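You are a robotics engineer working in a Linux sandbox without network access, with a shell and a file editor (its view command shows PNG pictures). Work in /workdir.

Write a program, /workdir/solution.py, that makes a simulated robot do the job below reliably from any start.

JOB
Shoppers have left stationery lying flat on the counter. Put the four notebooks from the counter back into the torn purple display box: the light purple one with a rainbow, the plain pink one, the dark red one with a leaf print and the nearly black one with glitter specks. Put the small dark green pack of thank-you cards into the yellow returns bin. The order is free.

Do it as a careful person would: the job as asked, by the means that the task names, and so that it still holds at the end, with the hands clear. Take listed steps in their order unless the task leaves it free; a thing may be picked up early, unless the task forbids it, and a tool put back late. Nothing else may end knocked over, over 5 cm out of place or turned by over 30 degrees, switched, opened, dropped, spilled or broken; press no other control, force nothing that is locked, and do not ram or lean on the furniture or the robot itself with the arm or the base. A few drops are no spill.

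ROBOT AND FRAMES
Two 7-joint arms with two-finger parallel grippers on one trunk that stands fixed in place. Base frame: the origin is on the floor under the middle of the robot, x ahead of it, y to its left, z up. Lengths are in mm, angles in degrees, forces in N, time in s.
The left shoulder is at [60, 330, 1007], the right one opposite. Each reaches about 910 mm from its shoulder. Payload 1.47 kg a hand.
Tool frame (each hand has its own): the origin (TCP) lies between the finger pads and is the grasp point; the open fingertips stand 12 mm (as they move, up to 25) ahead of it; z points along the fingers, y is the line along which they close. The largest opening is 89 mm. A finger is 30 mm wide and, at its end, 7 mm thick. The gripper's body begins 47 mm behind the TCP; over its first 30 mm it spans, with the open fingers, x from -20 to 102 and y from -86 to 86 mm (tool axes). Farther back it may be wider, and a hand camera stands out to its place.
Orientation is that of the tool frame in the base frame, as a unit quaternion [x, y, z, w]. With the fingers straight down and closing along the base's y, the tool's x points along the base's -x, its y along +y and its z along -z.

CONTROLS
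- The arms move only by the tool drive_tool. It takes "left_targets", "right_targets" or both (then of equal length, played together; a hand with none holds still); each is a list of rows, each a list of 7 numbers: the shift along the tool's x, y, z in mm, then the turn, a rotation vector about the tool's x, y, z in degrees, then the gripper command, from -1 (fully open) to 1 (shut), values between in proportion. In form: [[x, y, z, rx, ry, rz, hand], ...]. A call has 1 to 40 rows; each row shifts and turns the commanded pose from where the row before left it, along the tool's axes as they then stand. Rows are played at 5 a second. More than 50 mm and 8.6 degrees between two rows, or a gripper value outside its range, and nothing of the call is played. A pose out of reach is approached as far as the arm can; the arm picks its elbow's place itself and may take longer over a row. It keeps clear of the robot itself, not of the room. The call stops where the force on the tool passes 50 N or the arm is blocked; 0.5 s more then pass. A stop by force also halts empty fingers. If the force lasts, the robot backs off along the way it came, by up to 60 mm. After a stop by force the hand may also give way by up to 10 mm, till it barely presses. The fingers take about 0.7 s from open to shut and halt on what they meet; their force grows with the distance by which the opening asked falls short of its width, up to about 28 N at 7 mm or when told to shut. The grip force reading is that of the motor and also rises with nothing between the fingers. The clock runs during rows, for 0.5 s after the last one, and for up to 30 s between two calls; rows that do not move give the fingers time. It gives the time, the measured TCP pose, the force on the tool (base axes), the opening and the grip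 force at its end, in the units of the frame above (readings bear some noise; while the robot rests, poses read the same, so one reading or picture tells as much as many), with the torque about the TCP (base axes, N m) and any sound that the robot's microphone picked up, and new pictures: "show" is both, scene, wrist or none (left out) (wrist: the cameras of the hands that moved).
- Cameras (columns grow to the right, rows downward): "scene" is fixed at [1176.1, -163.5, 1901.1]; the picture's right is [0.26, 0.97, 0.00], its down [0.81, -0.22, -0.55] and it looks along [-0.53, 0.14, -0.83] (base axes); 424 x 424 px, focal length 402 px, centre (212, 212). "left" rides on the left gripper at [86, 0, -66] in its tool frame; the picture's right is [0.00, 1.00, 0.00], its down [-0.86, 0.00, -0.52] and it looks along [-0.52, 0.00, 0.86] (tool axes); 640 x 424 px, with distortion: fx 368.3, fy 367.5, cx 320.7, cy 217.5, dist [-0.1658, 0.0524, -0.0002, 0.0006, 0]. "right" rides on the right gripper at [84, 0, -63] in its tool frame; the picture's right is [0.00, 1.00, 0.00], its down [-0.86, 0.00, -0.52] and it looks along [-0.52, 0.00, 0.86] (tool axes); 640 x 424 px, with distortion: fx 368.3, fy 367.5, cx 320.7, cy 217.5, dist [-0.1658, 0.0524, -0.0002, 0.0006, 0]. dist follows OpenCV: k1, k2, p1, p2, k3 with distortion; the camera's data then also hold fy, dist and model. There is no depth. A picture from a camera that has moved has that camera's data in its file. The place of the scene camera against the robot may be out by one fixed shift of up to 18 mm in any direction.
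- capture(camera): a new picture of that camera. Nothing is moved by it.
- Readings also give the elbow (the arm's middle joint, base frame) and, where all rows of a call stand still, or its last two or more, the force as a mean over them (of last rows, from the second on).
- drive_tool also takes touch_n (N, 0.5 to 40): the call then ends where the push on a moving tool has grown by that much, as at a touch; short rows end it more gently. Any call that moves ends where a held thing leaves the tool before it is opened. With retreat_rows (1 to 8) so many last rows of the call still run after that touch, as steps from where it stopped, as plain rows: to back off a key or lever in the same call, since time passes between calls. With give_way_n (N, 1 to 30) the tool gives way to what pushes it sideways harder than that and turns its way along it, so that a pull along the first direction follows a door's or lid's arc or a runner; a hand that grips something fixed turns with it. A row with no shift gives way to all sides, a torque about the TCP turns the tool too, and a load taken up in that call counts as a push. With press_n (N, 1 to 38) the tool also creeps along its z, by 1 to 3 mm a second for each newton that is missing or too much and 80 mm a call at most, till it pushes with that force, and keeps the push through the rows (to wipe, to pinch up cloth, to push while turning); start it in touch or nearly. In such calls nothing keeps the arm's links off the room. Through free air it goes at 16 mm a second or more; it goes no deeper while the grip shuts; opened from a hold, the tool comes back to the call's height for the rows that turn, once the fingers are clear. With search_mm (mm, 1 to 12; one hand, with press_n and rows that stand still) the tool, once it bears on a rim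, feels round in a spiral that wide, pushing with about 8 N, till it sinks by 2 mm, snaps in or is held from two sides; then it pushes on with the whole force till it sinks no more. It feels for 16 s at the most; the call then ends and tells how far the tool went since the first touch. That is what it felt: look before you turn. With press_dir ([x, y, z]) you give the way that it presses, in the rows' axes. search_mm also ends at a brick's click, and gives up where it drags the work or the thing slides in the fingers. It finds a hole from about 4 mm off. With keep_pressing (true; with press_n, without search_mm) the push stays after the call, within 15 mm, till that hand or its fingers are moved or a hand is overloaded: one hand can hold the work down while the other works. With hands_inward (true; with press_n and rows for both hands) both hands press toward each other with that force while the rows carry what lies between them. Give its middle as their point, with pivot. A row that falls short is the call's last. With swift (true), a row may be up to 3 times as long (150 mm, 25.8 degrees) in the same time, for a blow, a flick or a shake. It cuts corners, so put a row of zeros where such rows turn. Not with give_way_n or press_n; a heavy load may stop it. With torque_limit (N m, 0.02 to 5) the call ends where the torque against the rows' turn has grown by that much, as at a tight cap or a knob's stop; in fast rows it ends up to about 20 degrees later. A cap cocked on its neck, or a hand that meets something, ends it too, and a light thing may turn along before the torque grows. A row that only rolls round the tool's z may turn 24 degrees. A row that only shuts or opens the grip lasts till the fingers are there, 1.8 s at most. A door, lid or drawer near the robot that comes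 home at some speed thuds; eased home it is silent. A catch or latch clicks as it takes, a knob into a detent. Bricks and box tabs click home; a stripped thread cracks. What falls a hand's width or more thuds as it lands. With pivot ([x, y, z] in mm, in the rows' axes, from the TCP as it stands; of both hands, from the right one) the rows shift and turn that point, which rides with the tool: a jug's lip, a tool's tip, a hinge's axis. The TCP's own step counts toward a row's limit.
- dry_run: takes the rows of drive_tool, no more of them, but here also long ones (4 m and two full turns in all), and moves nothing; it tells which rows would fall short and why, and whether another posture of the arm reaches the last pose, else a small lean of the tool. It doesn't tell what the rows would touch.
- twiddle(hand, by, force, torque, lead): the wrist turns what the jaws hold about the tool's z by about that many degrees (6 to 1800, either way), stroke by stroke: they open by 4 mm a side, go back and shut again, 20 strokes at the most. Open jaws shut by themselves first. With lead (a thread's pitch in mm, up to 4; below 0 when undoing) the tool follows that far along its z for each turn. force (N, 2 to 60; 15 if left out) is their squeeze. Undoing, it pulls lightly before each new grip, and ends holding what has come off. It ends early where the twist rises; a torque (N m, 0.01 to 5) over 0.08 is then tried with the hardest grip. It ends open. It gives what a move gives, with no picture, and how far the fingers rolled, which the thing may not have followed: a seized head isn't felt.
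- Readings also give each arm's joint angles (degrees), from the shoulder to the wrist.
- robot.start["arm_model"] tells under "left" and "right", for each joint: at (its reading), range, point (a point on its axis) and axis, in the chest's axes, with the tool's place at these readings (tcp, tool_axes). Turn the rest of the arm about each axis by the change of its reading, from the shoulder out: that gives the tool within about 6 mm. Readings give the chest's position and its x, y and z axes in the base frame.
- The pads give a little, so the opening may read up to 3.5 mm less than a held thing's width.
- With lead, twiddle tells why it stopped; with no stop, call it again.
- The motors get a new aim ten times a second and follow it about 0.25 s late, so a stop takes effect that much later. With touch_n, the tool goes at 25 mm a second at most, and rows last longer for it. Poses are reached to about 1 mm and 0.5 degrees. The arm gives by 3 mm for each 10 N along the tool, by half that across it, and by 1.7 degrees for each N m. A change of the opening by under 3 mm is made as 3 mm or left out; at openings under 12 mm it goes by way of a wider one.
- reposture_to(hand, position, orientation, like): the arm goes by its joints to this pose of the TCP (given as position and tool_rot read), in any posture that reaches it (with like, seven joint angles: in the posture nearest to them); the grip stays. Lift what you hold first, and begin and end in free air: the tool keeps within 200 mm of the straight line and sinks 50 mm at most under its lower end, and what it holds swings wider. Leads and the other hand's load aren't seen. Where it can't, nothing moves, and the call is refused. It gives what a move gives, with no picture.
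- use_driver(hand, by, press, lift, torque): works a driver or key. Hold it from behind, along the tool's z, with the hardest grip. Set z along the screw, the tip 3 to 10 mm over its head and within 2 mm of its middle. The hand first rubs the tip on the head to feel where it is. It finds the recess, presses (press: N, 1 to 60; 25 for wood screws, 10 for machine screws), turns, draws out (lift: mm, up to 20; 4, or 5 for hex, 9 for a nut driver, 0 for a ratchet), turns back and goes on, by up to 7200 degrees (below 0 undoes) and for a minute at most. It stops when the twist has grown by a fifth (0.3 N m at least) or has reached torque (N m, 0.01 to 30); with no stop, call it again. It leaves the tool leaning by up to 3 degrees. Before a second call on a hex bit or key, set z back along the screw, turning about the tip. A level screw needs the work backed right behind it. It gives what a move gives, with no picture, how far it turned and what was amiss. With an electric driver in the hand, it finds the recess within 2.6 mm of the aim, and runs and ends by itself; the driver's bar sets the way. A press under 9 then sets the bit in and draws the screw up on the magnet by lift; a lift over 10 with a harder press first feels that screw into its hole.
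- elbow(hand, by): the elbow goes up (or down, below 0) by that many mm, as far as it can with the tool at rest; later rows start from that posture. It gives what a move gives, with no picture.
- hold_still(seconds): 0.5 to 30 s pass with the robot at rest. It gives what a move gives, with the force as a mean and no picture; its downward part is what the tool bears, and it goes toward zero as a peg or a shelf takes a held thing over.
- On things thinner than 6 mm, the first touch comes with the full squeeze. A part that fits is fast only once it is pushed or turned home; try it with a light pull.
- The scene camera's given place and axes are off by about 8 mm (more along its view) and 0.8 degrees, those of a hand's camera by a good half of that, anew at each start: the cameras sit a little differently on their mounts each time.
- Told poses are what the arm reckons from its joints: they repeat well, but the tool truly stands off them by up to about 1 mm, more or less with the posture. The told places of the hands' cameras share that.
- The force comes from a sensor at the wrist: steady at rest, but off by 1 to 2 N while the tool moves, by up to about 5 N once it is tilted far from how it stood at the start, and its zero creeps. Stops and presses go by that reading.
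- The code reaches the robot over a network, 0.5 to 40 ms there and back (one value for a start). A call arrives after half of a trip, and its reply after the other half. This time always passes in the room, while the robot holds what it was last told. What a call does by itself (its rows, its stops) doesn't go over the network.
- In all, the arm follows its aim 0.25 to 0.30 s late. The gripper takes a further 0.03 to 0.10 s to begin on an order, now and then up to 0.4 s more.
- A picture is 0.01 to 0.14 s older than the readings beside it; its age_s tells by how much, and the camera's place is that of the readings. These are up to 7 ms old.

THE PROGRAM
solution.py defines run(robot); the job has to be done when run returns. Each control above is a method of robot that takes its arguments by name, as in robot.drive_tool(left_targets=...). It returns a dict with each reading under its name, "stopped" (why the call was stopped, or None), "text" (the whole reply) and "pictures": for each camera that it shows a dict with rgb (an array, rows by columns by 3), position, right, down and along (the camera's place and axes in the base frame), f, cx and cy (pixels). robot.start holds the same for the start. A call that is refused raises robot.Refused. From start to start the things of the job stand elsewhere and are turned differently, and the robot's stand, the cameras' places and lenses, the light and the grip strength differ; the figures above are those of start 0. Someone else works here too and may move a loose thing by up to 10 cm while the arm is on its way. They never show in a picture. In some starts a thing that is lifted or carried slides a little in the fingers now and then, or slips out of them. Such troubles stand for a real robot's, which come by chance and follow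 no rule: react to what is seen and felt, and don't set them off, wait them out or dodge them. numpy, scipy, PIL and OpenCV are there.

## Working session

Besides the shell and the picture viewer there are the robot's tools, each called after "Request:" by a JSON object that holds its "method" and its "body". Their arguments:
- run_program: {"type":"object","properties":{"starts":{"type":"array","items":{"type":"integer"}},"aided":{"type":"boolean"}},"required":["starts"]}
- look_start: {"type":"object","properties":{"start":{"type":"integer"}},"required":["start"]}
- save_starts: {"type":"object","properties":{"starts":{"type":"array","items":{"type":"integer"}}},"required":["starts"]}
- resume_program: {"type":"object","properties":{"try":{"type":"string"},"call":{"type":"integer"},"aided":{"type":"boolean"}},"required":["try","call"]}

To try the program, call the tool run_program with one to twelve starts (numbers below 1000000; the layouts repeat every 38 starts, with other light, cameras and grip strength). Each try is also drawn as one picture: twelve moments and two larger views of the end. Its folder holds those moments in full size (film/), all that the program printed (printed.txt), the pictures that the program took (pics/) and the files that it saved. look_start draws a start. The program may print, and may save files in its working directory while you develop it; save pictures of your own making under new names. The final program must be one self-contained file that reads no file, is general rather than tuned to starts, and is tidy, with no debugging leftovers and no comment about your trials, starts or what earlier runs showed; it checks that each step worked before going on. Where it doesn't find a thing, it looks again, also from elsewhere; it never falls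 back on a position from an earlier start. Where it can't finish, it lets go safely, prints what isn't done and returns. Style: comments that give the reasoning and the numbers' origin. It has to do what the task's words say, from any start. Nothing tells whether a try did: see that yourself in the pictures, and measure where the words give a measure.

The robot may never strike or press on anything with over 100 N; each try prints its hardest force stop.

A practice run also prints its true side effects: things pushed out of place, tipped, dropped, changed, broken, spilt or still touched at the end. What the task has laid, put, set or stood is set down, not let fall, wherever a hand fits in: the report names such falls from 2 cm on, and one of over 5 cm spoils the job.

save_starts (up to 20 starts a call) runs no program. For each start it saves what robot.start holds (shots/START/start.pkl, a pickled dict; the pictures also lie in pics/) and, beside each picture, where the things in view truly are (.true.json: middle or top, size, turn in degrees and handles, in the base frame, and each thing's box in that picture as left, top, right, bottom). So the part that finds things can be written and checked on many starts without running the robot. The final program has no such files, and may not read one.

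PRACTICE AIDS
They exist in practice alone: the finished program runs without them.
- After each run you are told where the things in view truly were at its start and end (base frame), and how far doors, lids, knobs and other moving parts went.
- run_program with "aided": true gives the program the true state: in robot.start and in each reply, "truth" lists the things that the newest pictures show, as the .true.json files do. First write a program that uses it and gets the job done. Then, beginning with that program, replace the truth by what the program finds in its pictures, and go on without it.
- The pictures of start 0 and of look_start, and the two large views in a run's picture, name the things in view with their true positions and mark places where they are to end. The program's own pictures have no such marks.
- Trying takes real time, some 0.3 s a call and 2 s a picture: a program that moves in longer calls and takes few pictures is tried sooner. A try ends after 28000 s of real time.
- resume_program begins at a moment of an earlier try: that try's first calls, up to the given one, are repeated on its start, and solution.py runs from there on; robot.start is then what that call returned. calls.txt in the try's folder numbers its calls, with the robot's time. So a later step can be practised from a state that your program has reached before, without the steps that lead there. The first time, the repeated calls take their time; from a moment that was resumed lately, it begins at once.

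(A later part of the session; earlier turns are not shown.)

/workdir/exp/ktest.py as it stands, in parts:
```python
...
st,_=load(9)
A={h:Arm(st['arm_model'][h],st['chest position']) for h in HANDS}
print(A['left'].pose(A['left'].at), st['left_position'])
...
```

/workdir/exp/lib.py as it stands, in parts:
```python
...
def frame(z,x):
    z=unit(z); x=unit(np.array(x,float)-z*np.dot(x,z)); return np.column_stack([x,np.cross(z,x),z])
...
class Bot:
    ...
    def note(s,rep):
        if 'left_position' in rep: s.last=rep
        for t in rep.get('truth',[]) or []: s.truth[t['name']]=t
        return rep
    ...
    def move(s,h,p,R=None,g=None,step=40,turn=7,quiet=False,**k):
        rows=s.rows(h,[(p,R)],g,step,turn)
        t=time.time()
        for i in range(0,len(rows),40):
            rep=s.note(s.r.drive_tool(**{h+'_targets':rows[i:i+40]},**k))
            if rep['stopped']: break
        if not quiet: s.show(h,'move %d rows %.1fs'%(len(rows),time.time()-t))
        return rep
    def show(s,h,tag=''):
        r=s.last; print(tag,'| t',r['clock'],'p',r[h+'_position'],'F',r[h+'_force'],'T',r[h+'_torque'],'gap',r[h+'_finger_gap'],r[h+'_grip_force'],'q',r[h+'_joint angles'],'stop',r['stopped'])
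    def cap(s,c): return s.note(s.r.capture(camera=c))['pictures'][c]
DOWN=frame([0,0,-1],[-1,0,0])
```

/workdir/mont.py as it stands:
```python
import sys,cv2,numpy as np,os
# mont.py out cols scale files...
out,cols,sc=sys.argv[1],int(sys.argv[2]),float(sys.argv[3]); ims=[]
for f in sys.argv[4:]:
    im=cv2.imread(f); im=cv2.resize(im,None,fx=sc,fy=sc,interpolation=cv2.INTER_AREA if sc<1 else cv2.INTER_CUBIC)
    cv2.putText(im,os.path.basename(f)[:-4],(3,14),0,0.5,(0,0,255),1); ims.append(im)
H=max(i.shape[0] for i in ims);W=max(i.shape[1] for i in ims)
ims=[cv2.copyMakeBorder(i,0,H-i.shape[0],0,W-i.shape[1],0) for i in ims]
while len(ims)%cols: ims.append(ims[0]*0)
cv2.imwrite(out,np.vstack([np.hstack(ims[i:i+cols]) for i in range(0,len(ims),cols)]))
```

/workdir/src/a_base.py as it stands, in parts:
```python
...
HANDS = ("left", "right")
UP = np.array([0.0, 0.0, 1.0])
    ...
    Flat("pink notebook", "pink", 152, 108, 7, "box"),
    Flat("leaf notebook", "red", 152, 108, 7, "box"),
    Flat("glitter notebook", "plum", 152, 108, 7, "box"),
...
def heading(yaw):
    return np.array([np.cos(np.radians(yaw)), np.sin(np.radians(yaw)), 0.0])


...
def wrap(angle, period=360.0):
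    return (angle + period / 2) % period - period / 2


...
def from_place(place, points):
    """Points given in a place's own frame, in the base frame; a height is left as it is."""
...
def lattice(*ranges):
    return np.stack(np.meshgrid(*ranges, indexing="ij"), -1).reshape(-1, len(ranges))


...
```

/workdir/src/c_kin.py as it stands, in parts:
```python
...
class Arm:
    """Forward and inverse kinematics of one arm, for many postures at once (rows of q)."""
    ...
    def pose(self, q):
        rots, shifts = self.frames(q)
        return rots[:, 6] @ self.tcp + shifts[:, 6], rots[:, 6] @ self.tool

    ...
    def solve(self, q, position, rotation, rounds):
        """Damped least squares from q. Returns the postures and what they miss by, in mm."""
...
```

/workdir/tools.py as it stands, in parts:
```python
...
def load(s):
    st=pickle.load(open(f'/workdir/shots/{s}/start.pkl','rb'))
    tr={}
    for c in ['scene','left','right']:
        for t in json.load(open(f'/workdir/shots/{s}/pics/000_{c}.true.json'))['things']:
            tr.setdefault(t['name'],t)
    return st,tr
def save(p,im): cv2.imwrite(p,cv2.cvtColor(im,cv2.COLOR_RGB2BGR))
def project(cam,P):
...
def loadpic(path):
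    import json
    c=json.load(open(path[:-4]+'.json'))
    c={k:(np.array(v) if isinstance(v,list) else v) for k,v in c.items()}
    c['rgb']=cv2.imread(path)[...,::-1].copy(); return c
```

```bash
cd /workdir; cat src/a_base.py src/c_kin.py exp/lib.py > solution.py; cat >> solution.py <<'E'
def run(robot):
    np.set_printoptions(precision=1,suppress=True,linewidth=200)
    b=Bot(robot); st=robot.start
    A={h:Arm(st['arm_model'][h],st['chest position']) for h in HANDS}
    def rep(h,p,R,like):
        q,e=A[h].solve([like],np.array(p,float),R,40); t=time.time()
        try:
            b.note(robot.reposture_to(hand=h,position=list(map(float,p)),orientation=list(Rot.from_matrix(R).as_quat()),like=list(q[0])))
            print('wanted',q[0],e); b.show(h,'reposture %.1fs'%(time.time()-t))
        except robot.Refused as ex: print('refused',ex,q,e)
    # hand photos: left hand down at (400,150,1100), right camera level
    b.move('left',[400,120,1100],frame([0,0,-1],[0,1,0]) @ np.eye(3)) if False else None
    b.move('left',[380,130,1080],frame([0,0,-1],[-0.2,1,0]))
    Rr=frame([0,np.cos(np.radians(31)),-np.sin(np.radians(31))],[0,0,-1])
    b.move('right',[380,-200,1180],frame([0,0,-1],[0,-1,0]))
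    b.move('right',[380,-130,1180],Rr)
    for g in (-1,0.1,0.85):
        b.move('left',[380,130,1080],frame([0,0,-1],[0,1,0]),g=g); b.move('left',[380,130,1080],None); b.cap('right')
    b.move('left',[380,130,1080],frame([0,0,-1],[1,0,0])); b.cap('right')
    b.move('left',[380,130,950],frame([0,0,-1],[1,0,0])); b.cap('right')
    b.move('left',[380,250,1150],frame([0,0,-1],[1,0,0]))
    h='right'
    b.move(h,[400,-200,1100],frame([0,0,-1],[0,-1,0]))
    b.move(h,[553,-23,1000],DOWN,g=-0.5); b.move(h,[553,-23,895],DOWN)
    b.move(h,[553,-23,870],DOWN,touch_n=3,step=5)
    p,_=b.pose(h); b.move(h,[345,-23,p[2]],DOWN,press_n=7,step=15)
    b.move(h,[345,-23,1050],DOWN); b.cap(h); n=b.truth['leaf notebook']; print(n)
    b.move(h,[350,-450,1200],frame([0,0,-1],[0,-1,0]))
    h='left'; d=heading(wrap(n['yaw']+90,180)); c=np.array(n['centre'][:2]+[864.0])
    R=frame(d,np.cross(UP,d)*-1); grip=c-d*(76-8)
    b.move(h,[380,250,1150],None,g=0.1)
    rep(h,grip-d*50+UP*120,R,[68.9,26.3,26.7,143.8,-89.3,101.9,78.]); b.cap('scene')
    b.move(h,grip-d*50,R); b.cap(h)
    b.move(h,grip,R,step=10,touch_n=4); b.cap(h); b.cap('scene')
    b.move(h,grip,R,g=1); print(b.last['text'])
    b.move(h,grip+UP*25,R,step=8); b.cap(h); print(b.truth['leaf notebook'])
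    r=robot.hold_still(seconds=0.5); print(r['left_force'],r['left_torque'])
    b.move(h,grip+UP*60+[40,0,0],R); 
    R2=frame([0,0,-1],R[:,0])
    b.move(h,[450,0,1100],R2); b.cap('scene'); b.cap(h); print(b.truth['leaf notebook'])
    R3=frame([0,0,-1],[1,0,0])
    b.move(h,[450,260,1100],R3); b.cap(h)
    th=10; z=np.array([0,-np.sin(np.radians(th)),-np.cos(np.radians(th))]); R4=frame(z,[1,0,0])
    foot=np.array([661,260+125-48,863.])
    b.move(h,[480,270,1060],R3); b.move(h,[661,270,1060],R3); b.cap(h)
    b.move(h,foot-z*144+UP*20,R4); b.cap('scene')
    b.move(h,foot-z*144-UP*10,R4,step=5,touch_n=2); b.cap(h)
    b.move(h,b.pose(h)[0],None,g=0.6); b.cap(h); print(b.truth['leaf notebook'])
    b.move(h,b.pose(h)[0]-z*50,None,step=10); b.cap(h); print(b.truth['leaf notebook'])
    b.move(h,b.pose(h)[0]+[-100,-50,60],None); robot.hold_still(seconds=30); b.cap(h); b.cap('scene'); print(b.truth['leaf notebook'])
E
```

```text
(no output)
```

Request:
{"method": "run_program", "body": {"starts": [9], "aided": true}}

```text
start 9: the program ran to its end; ended at 97 s after 58 calls; force stops 0; side effects: none; picture: runs/006_start9/film.png
truly, at the start (base frame, mm): rainbow notebook middle [372.0, 198.0, 863.0], turned 171.0 degrees; torn display box top [661.0, 260.0, 863.0], turned -90.0 degrees; plain notebook middle [370.0, 420.0, 863.0], turned -12.0 degrees; leaf notebook middle [553.0, -23.0, 863.0], turned 77.0 degrees; glitter notebook middle [374.0, -179.0, 863.0], turned 13.0 degrees; small thank-you card pack middle [557.0, -434.0, 865.0], turned 114.0 degrees; returns bin middle [758.0, 15.0, 902.0], turned 92.0 degrees; torn box flap middle [555.0, 252.0, 870.0], turned to -0.0 degrees (shut 88.0, open 0.0)
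truly, at the end (base frame, mm): rainbow notebook middle [372.0, 198.0, 863.0], turned 171.0 degrees; torn display box top [659.0, 268.0, 863.0], turned -91.0 degrees; plain notebook middle [370.0, 420.0, 863.0], turned -12.0 degrees; leaf notebook middle [660.0, 363.0, 937.0], turned -179.0 degrees; glitter notebook middle [374.0, -179.0, 863.0], turned 13.0 degrees; small thank-you card pack middle [557.0, -434.0, 865.0], turned 114.0 degrees; returns bin middle [758.0, 15.0, 902.0], turned 92.0 degrees; torn display box middle [658.0, 268.0, 944.0], turned -91.0 degrees; torn box flap middle [553.0, 261.0, 870.0], turned to -0.0 degrees (shut 88.0, open 0.0); sealed pencil tin middle [777.0, 571.0, 1185.0], turned -96.0 degrees; mint lip balm middle [830.0, 295.0, 880.0], turned -89.0 degrees; lip balm tray middle [830.0, 290.0, 890.0], turned -90.0 degrees; clear key middle [606.0, -300.0, 898.0], slid to -0.0 (shut 0.0, open 3.0); top stock chest drawer middle [644.0, 240.0, 744.0], slid to 0.0 (shut 0.0, open 615.0); void key middle [606.0, -240.0, 898.0], slid to -0.0 (shut 0.0, open 3.0); memo pad box middle [773.0, 588.0, 916.0], turned -90.0 degrees
truly, parts that move: torn box flap turns from 88 (shut) to 0 (open) degrees: -0 at the start, -0 to -0 on the way, -0 at the end; price checker switch turns from -12 (shut) to 12 (open) degrees: 12 at the start, 12 to 12 on the way, 12 at the end; top stock chest drawer slides from 0 (shut) to 615 (open) mm: 0 at the start, 0 to 0 on the way, 0 at the end; void key slides from 0 (shut) to 3 (open) mm: -0 at the start, -0 to -0 on the way, -0 at the end; clear key slides from 0 (shut) to 3 (open) mm: -0 at the start, -0 to -0 on the way, -0 at the end; second stock chest drawer slides from 0 (shut) to 615 (open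) mm: 0 at the start, 0 to 0 on the way, 0 at the end; left counter cupboard door turns from 0 (shut) to 108 (open) degrees: 0 at the start, 0 to 0 on the way, 0 at the end
, -22.0, 889.0], 'size': [108.0, 152.0, 7.0], 'yaw': 78.0, 'tilt': 0, 'foot_top_z': [885.0, 893.0]}
[0.1, -0.1, -0.3] [0.02, 0.09, -0.01]
move 2 rows 1.2s | t 48.9 p [320.0, -7.6, 924.5] F [0.2, 0.2, -0.6] T [0.0, 0.03, -0.04] gap 6.8 27.4 q [56.5, 4.8, 27.9, 156.8, -108.7, 86.0, 71.2] stop None
move 13 rows 4.5s | t 52.2 p [450.0, 0.1, 1100.6] F [0.4, 0.2, -0.3] T [-0.04, 0.06, -0.01] gap 6.8 28.2 q [56.4, 7.2, -17.6, 86.8, 2.0, 86.1, -64.0] stop None
{'name': 'leaf notebook', 'centre': [451.0, 1.0, 1033.0], 'size': [108.0, 152.0, 7.0], 'yaw': 77.0, 'tilt': 90, 'foot_top_z': [956.0, 1109.0]}
move 15 rows 4.7s | t 55.7 p [450.5, 260.4, 1098.2] F [0.1, -0.3, -0.8] T [0.05, 0.03, -0.01] gap 6.8 27.5 q [40.6, -17.3, -25.5, 111.1, -7.2, 84.9, 16.5] stop None
move 2 rows 1.4s | t 56.7 p [479.8, 271.0, 1060.7] F [0.2, -0.1, -0.4] T [0.01, 0.02, 0.0] gap 6.8 27.5 q [39.5, -12.3, -28.3, 112.9, -5.7, 78.1, 13.1] stop None
move 5 rows 3.1s | t 59.0 p [660.3, 269.0, 1061.8] F [0.1, -0.1, -0.8] T [0.01, 0.03, -0.01] gap 6.8 27.5 q [27.2, 30.7, -33.6, 64.2, 16.2, 89.3, -2.6] stop None
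move 3 rows 2.5s | t 60.9 p [661.4, 362.3, 1022.7] F [0.0, -0.3, -0.9] T [0.05, 0.01, -0.01] gap 6.8 27.2 q [14.6, 30.1, -31.7, 71.2, 24.9, 85.5, -16.6] stop None
move 6 rows 2.6s | t 62.6 p [661.6, 361.7, 1005.6] F [-0.5, -0.8, 0.2] T [-0.01, -0.03, -0.03] gap 6.8 28.2 q [15.0, 29.8, -31.3, 74.3, 24.9, 82.6, -17.1] stop stopped in row 6 (left hand): the force on the tool changed by as much as was asked; the commanded pose now lies on the row's line, as far along as the tool got
move 1 rows 1.2s | t 63.5 p [661.9, 361.7, 1005.9] F [-0.2, -0.7, 0.2] T [0.0, -0.02, -0.01] gap 17.9 0.1 q [14.9, 30.0, -31.3, 74.0, 25.0, 82.8, -17.1] stop None
{'name': 'leaf notebook', 'centre': [660.0, 355.0, 938.0], 'size': [108.0, 152.0, 7.0], 'yaw': 179.0, 'tilt': 100, 'foot_top_z': [863.0, 1014.0]}
move 5 rows 1.8s | t 65.1 p [661.5, 370.4, 1054.8] F [-0.2, -0.1, 0.0] T [0.01, -0.02, -0.01] gap 17.9 0.0 q [11.5, 31.2, -30.8, 63.9, 25.0, 91.5, -16.0] stop None
{'name': 'leaf notebook', 'centre': [660.0, 363.0, 937.0], 'size': [108.0, 152.0, 7.0], 'yaw': -179.0, 'tilt': 104, 'foot_top_z': [863.0, 1012.0]}
move 4 rows 1.2s | t 66.4 p [561.9, 319.8, 1114.8] F [0.5, -0.2, -0.2] T [0.0, 0.06, -0.01] gap 17.9 0.1 q [24.3, 6.6, -30.5, 86.1, 13.3, 89.2, -6.5] stop None
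{'name': 'leaf notebook', 'centre': [660.0, 363.0, 937.0], 'size': [108.0, 152.0, 7.0], 'yaw': -179.0, 'tilt': 104, 'foot_top_z': [863.0, 1012.0]}
```

```bash
cd /workdir; grep -E '^(move|wanted|repost|refused|\{|\[)' runs/006_start9/printed.txt | cut -c1-200 | head -28; cd runs/006_start9/pics; ls *.png | tr '\n' ' '; python3 /workdir/mont.py /workdir/tmp/a.png 2 1 $(ls 0*_right.png | sed -n 2,7p)
```

```text
move 12 rows 2.6s | t 3.0 p [380.0, 129.8, 1079.2] F [-0.2, -0.3, -0.2] T [0.06, -0.03, 0.0] gap 88.8 0.0 q [135.5, -70.3, -50.4, 112.2, -53.2, 115.2, -175.2] stop None
move 13 rows 3.4s | t 6.9 p [379.2, -200.7, 1180.2] F [0.1, 0.3, 0.2] T [-0.03, 0.02, 0.01] gap 88.8 0.1 q [158.5, -79.2, -25.3, 92.2, -61.7, 151.7, -175.0] stop None
move 9 rows 2.6s | t 10.0 p [380.3, -136.3, 1182.1] F [-0.5, 0.4, 0.1] T [-0.03, -0.05, -0.08] gap 88.8 0.0 q [162.7, -115.8, -7.7, 121.8, -73.8, 119.4, -175.5] stop None
move 2 rows 0.8s | t 10.9 p [379.8, 130.1, 1080.0] F [0.5, -0.1, 0.4] T [0.0, 0.08, -0.01] gap 88.8 0.1 q [152.8, -86.9, -40.1, 109.7, -64.4, 134.3, -175.4] stop None
move 1 rows 0.6s | t 11.6 p [379.6, 130.2, 1079.8] F [0.1, -0.1, 0.3] T [0.01, 0.02, 0.0] gap 88.8 0.0 q [152.8, -86.7, -40.3, 109.7, -64.4, 134.3, -175.4] stop None
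move 1 rows 1.0s | t 12.9 p [380.7, 129.1, 1080.1] F [0.0, 0.0, 0.3] T [0.0, 0.0, 0.01] gap 40.0 0.1 q [152.9, -86.6, -40.4, 109.5, -64.5, 134.2, -175.5] stop None
move 1 rows 0.8s | t 13.6 p [379.8, 130.3, 1080.1] F [0.2, 0.0, 0.1] T [0.01, 0.03, -0.01] gap 40.0 0.0 q [152.7, -86.7, -40.3, 109.7, -64.3, 134.3, -175.4] stop None
move 1 rows 1.1s | t 14.9 p [379.8, 130.3, 1080.0] F [-0.1, 0.0, 0.0] T [0.01, -0.02, -0.01] gap 5.6 0.0 q [153.5, -87.3, -39.7, 109.6, -64.8, 135.1, -175.0] stop None
move 1 rows 0.6s | t 15.7 p [379.8, 130.3, 1080.0] F [-0.2, 0.0, -0.1] T [0.01, -0.04, -0.01] gap 5.6 0.1 q [153.5, -87.3, -39.7, 109.6, -64.8, 135.1, -175.0] stop None
move 13 rows 1.0s | t 16.6 p [380.6, 129.9, 1079.9] F [-0.2, -1.0, 0.2] T [0.15, -0.04, 0.0] gap 5.6 0.1 q [173.5, -99.5, -23.8, 107.2, -74.9, 155.3, -175.5] stop None
move 12 rows 0.7s | t 17.3 p [380.5, 130.0, 1079.8] F [-0.3, -0.4, 0.5] T [0.07, -0.06, 0.0] gap 5.6 0.0 q [173.5, -99.4, -23.9, 107.2, -74.9, 155.4, -175.5] stop None
move 12 rows 0.9s | t 18.1 p [380.5, 130.0, 1079.8] F [-0.1, -0.4, 0.3] T [0.07, -0.02, 0.0] gap 5.6 0.0 q [173.5, -99.4, -23.9, 107.2, -74.9, 155.4, -175.5] stop None
move 8 rows 2.2s | t 20.2 p [400.1, -200.5, 1100.2] F [-0.1, -0.1, 0.3] T [0.01, -0.01, 0.0] gap 88.8 0.0 q [159.4, -94.8, -25.4, 105.5, -69.2, 152.9, -175.5] stop None
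move 13 rows 2.7s | t 23.4 p [553.2, -23.0, 1000.0] F [0.2, 0.0, 0.6] T [-0.01, 0.01, 0.01] gap 66.8 0.1 q [170.5, -85.6, -56.2, 78.3, -92.5, 123.9, -110.6] stop None
move 3 rows 1.3s | t 24.5 p [553.5, -22.6, 895.2] F [0.2, 0.0, 0.5] T [0.02, 0.06, 0.01] gap 66.8 0.0 q [163.7, -95.3, -64.6, 90.2, -96.1, 115.2, -108.6] stop None
move 6 rows 1.6s | t 25.8 p [553.3, -22.9, 886.5] F [0.0, -0.1, 0.6] T [0.03, 0.02, 0.01] gap 66.8 0.6 q [162.2, -93.3, -68.1, 90.8, -93.5, 111.9, -108.4] stop stopped in row 4 (right hand): the force
move 14 rows 4.7s | t 29.1 p [345.8, -22.9, 886.3] F [2.0, 0.2, 5.8] T [0.06, -0.01, 0.04] gap 67.2 1.4 q [152.2, -94.2, -68.3, 127.4, -79.9, 109.7, -79.2] stop None
move 5 rows 1.9s | t 30.8 p [344.4, -22.3, 1047.0] F [0.1, -0.2, 0.4] T [0.03, 0.0, -0.01] gap 66.8 0.0 q [160.5, -79.1, -52.8, 108.9, -64.0, 120.0, -79.9] stop None
{'name': 'leaf notebook', 'centre': [346.0, -23.0, 863.0], 'size': [108.0, 152.0, 7.0], 'yaw': 77.0, 'tilt': 0, 'foot_top_z': [860.0, 867.0]}
move 13 rows 3.4s | t 34.0 p [348.2, -373.6, 1172.8] F [0.0, 0.3, 0.1] T [-0.04, 0.01, 0.01] gap 66.8 0.0 q [133.0, -84.5, -17.6, 99.2, -51.1, 157.1, -171.2] stop None
move 4 rows 1.1s | t 35.3 p [380.5, 142.8, 1087.3] F [-0.5, 0.0, 0.0] T [-0.02, -0.08, -0.02] gap 39.6 0.0 q [172.2, -98.5, -23.1, 106.7, -73.0, 155.9, -175.5] stop None
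wanted [ 68.3 -12.6  35.6 159.6 -86.   83.9  59.1] [0.]
reposture 4.7s | t 40.6 p [231.0, 3.3, 983.5] F [-0.1, 0.4, 0.3] T [0.0, 0.04, -0.08] gap 39.6 0.1 q [67.9, -12.3, 36.1, 159.6, -86.2, 84.1, 59.1] stop None
move 3 rows 1.0s | t 41.7 p [230.4, 3.6, 864.3] F [-0.2, -0.1, 0.4] T [0.01, 0.07, 0.03] gap 39.6 0.1 q [68.4, 23.3, 35.0, 153.0, -93.5, 103.0, 82.1] stop None
move 6 rows 2.2s | t 44.3 p [280.3, -7.5, 863.9] F [-0.4, 0.1, 0.0] T [-0.01, 0.0, -0.01] gap 39.6 0.0 q [62.8, 21.5, 29.9, 152.9, -103.3, 98.1, 79.6] stop None
move 1 rows 1.4s | t 45.6 p [278.8, -8.2, 863.6] F [0.2, -0.3, 0.3] T [0.0, 0.08, 0.02] gap 7.2 28.1 q [63.1, 22.0, 29.8, 153.0, -103.7, 98.7, 79.9] stop None
move 4 rows 1.8s | t 46.9 p [279.8, -7.2, 889.0] F [0.2, 0.0, 0.1] T [0.03, 0.15, -0.03] gap 6.8 27.5 q [62.0, 15.1, 31.2, 154.7, -102.0, 95.2, 76.8] stop None
{'name': 'leaf notebook', 'centre': [347.0, -22.0, 889.0], 'size': [108.0, 152.0, 7.0], 'yaw': 78.0, 'tilt': 0, 'foot_top_z': [885.0, 893.0]}
000_left.png 000_right.png 000_scene.png 007_right.png 011_right.png 014_right.png 016_right.png 018_right.png 029_right.png 035_scene.png 037_left.png 039_left.png 040_scene.png 043_left.png 048_scene.png 049_left.png 051_left.png 055_left.png 057_scene.png 059_left.png 061_left.png 063_left.png 068_left.png 069_scene.png 
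```

View /workdir/tmp/a.png

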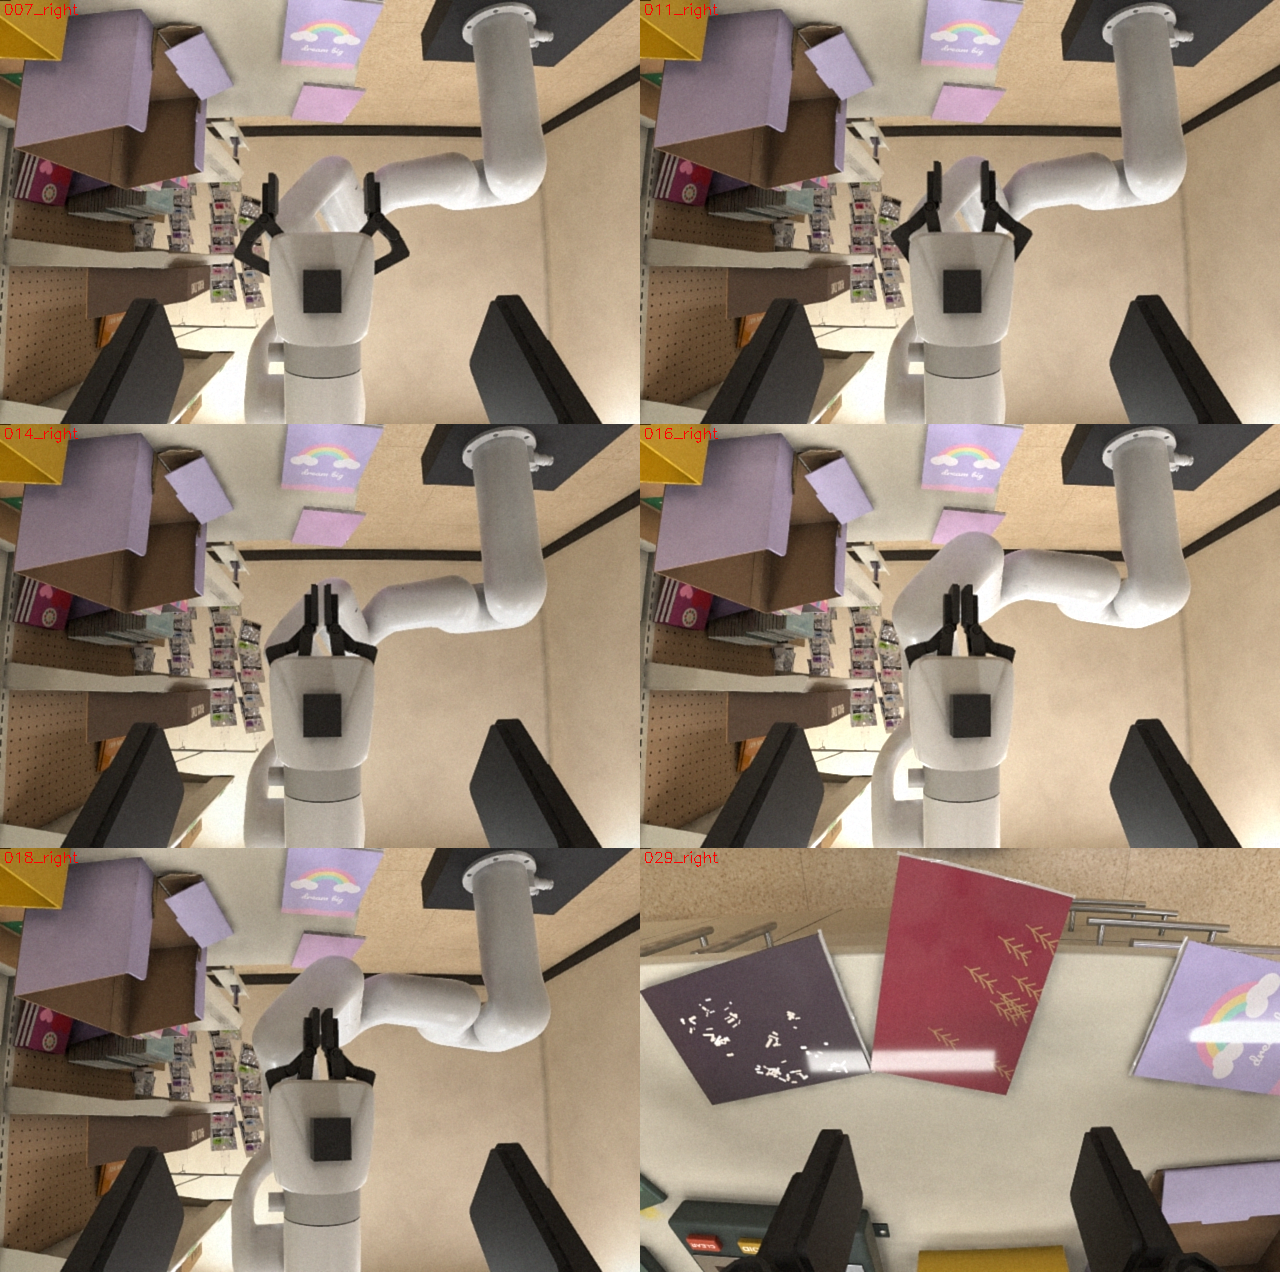

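View /workdir/runs/006_start9/film.png

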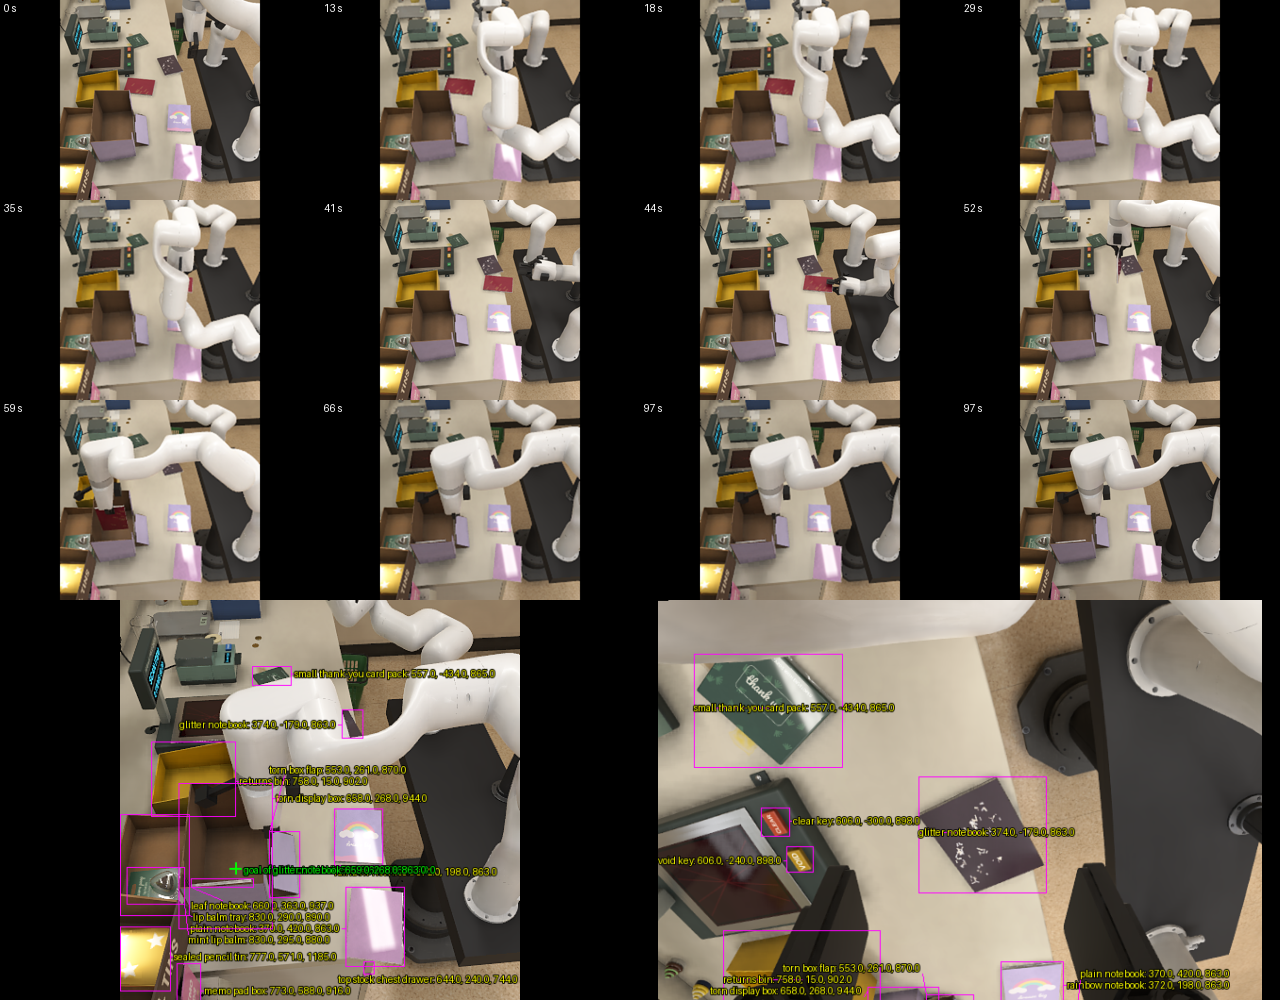

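```bash
cd /workdir/runs/006_start9/pics; python3 /workdir/mont.py /workdir/tmp/a.png 3 0.85 037_left.png 039_left.png 040_scene.png 049_left.png 051_left.png 055_left.png 059_left.png 063_left.png 068_left.png; cd /workdir; python3 -c "
from tools import *
ims=[]
for n in ['007','011','014']:
    c=loadpic(f'runs/006_start9/pics/{n}_right.png')
    for yy in [130]:
        a,b=np.meshgrid(np.arange(-110,110,0.4),np.arange(40,-220,-0.4))
        uv=project(c,np.stack([380+a,a*0+yy-10,1080-b],-1)).astype(np.float32)
        im=cv2.remap(c['rgb'],uv[...,0],uv[...,1],cv2.INTER_CUBIC)
        for k in range(-100,101,20):
            im[::4,int((k+110)/0.4)]=(255,0,0); cv2.putText(im,str(k),(int((k+110)/0.4),10),0,0.35,(0,0,255),1)
        for k in range(20,-220,-20):
            im[int((40-k)/0.4),::4]=(255,0,0); cv2.putText(im,str(k),(0,int((40-k)/0.4)),0,0.35,(0,0,255),1)
        ims.append(im)
save('tmp/b.png',np.hstack(ims))
"
```

```text
(no output)
```

View /workdir/tmp/a.png

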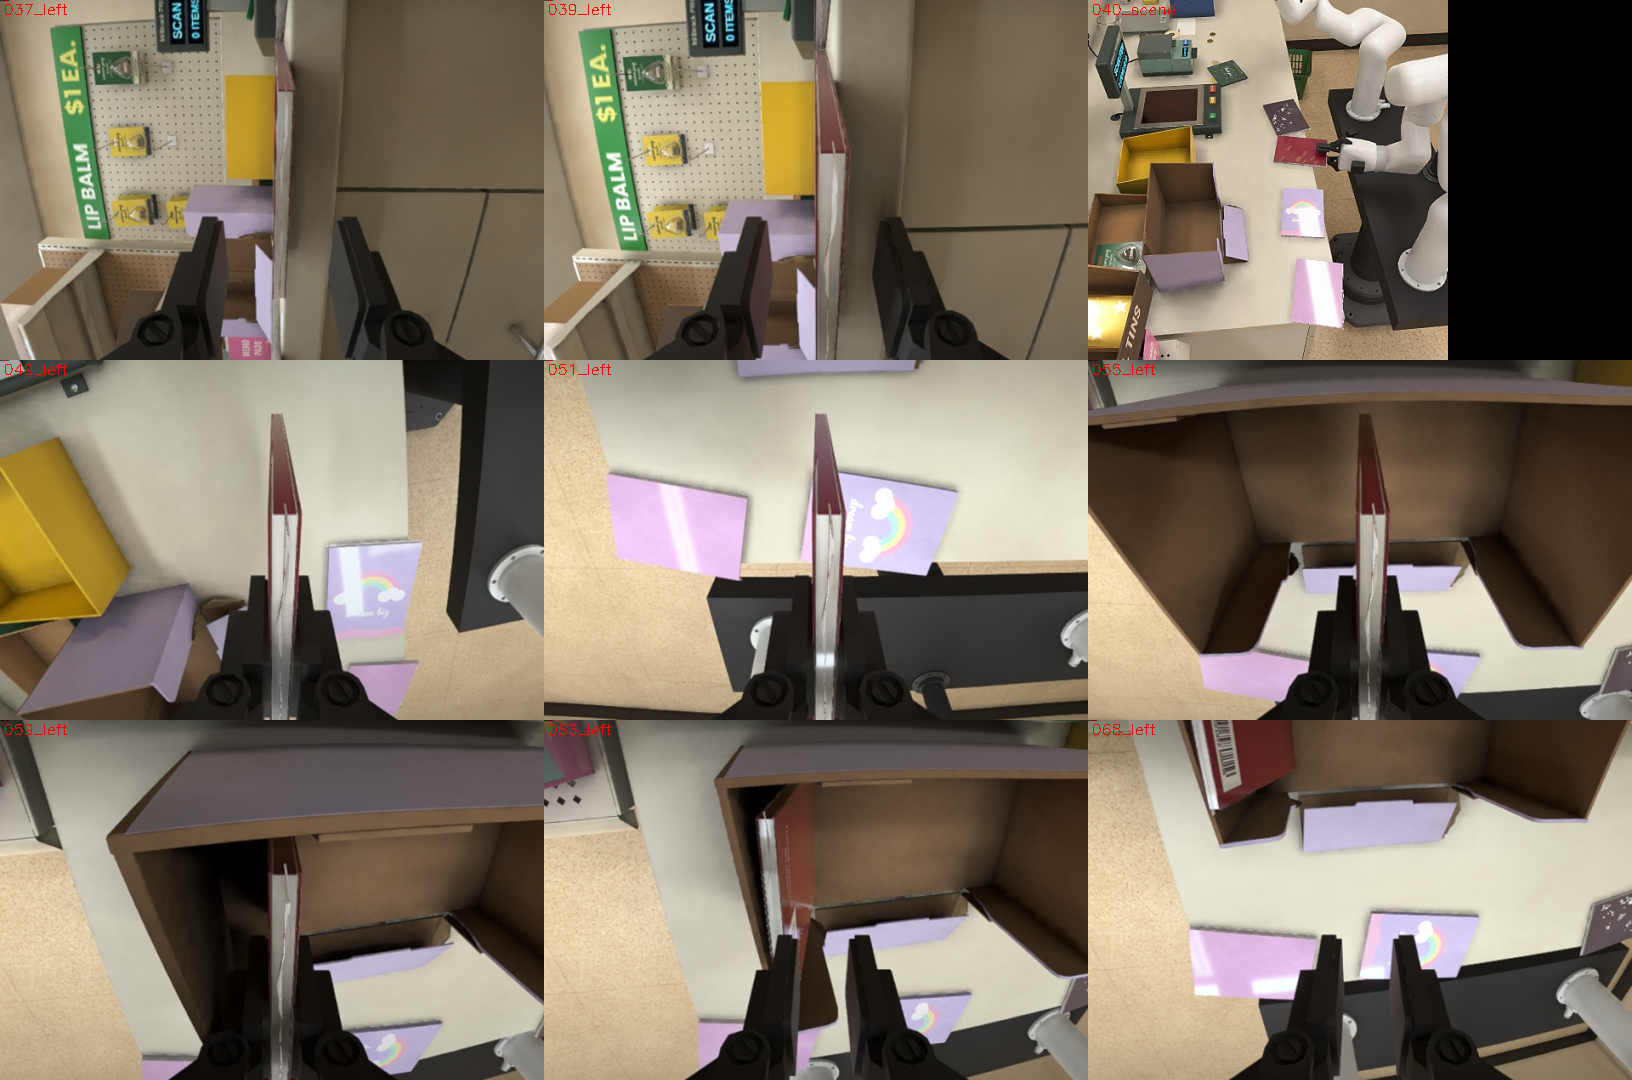

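View /workdir/tmp/b.png

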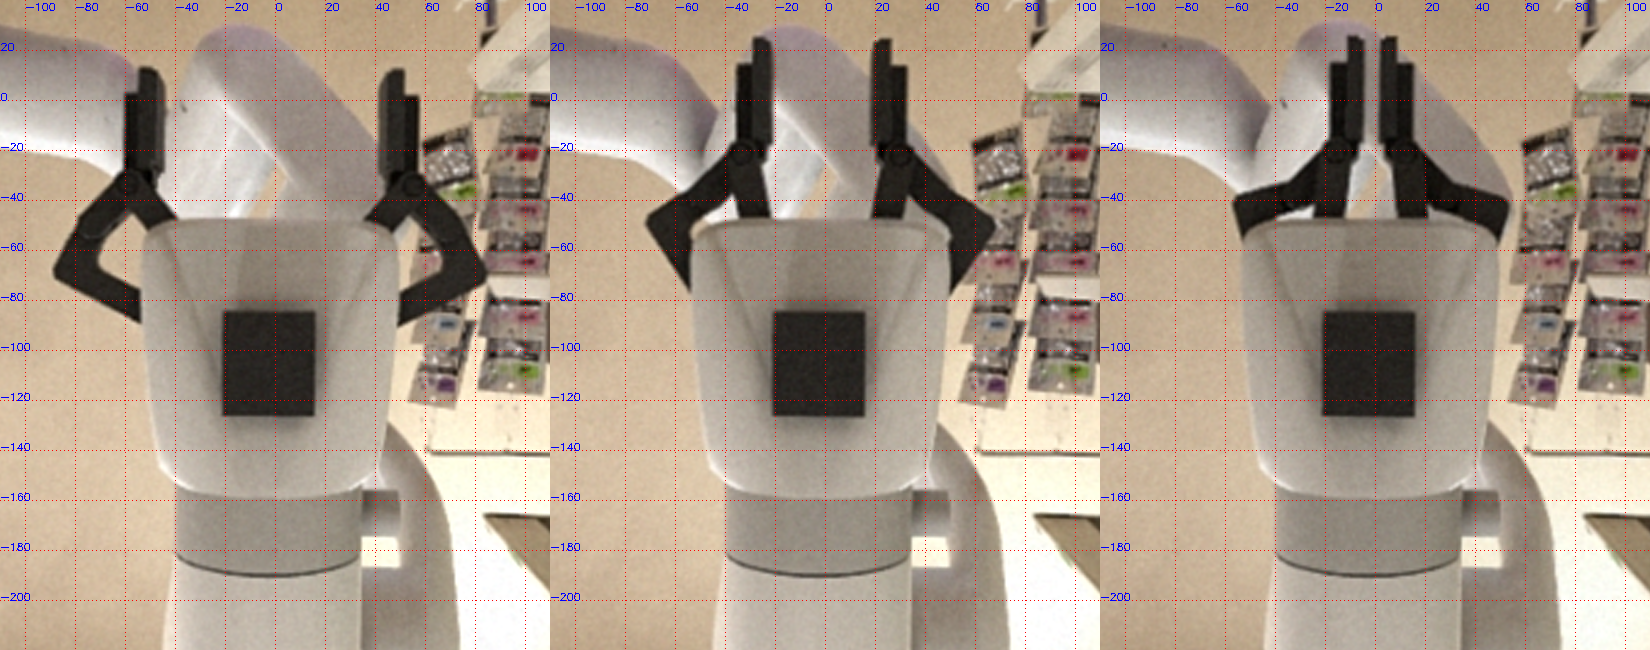

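```bash
cd /workdir; cat > exp/room.py <<'E'
import sys; sys.path.insert(0,'/workdir')
from tools import *
exec(open('src/a_base.py').read())
def trueC(tr):
    t=tr['torn display box']; p=np.array(t.get('top',t.get('centre'))[:2]); yaw=t['yaw']+90
    return np.array([*from_place((p[0],p[1],yaw),(-346,220)),yaw])
F={'counter':(0,760,-2000,0,820,860),'checker':(265,570,-862,-600,860,915),'display':(540,650,-860,-600,915,1150),'printer':(355,545,-1050,-910,860,965),
'tray':(435,600,-345,-35,860,922),'shelf':(330,800,12,900,860,1500),'peg':(640,800,-700,0,1080,1500)}
ims=[]
for s,c in [(31,'scene'),(14,'scene'),(9,'scene'),(7,'scene'),(21,'right'),(3,'right')]:
    st,tr=load(s); C=trueC(tr); cam=st['pictures'][c]; k=1.4
    im=cv2.resize(cam['rgb'],None,fx=k,fy=k,interpolation=cv2.INTER_CUBIC)
    for n,b in F.items():
        P=lattice(b[0:2],b[2:4],b[4:6]).astype(float)
        for i in range(8):
            for j in range(i):
                if (P[i]!=P[j]).sum()==1:
                    uv=project(cam,from_place(C,np.linspace(P[i],P[j],40)))*k
                    for a,d in zip(uv,uv[1:]):
                        if a[0]>-1000 and d[0]>-1000: cv2.line(im,tuple(a.astype(int)),tuple(d.astype(int)),(255,0,0),1)
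    ims.append(im)
save('tmp/a.png',np.vstack([np.hstack(ims[:3]),np.hstack([ims[3],ims[4],ims[5][:,:im.shape[0]*2-im.shape[1]]])]))
E
python3 exp/room.py
```

```text
(no output)
```

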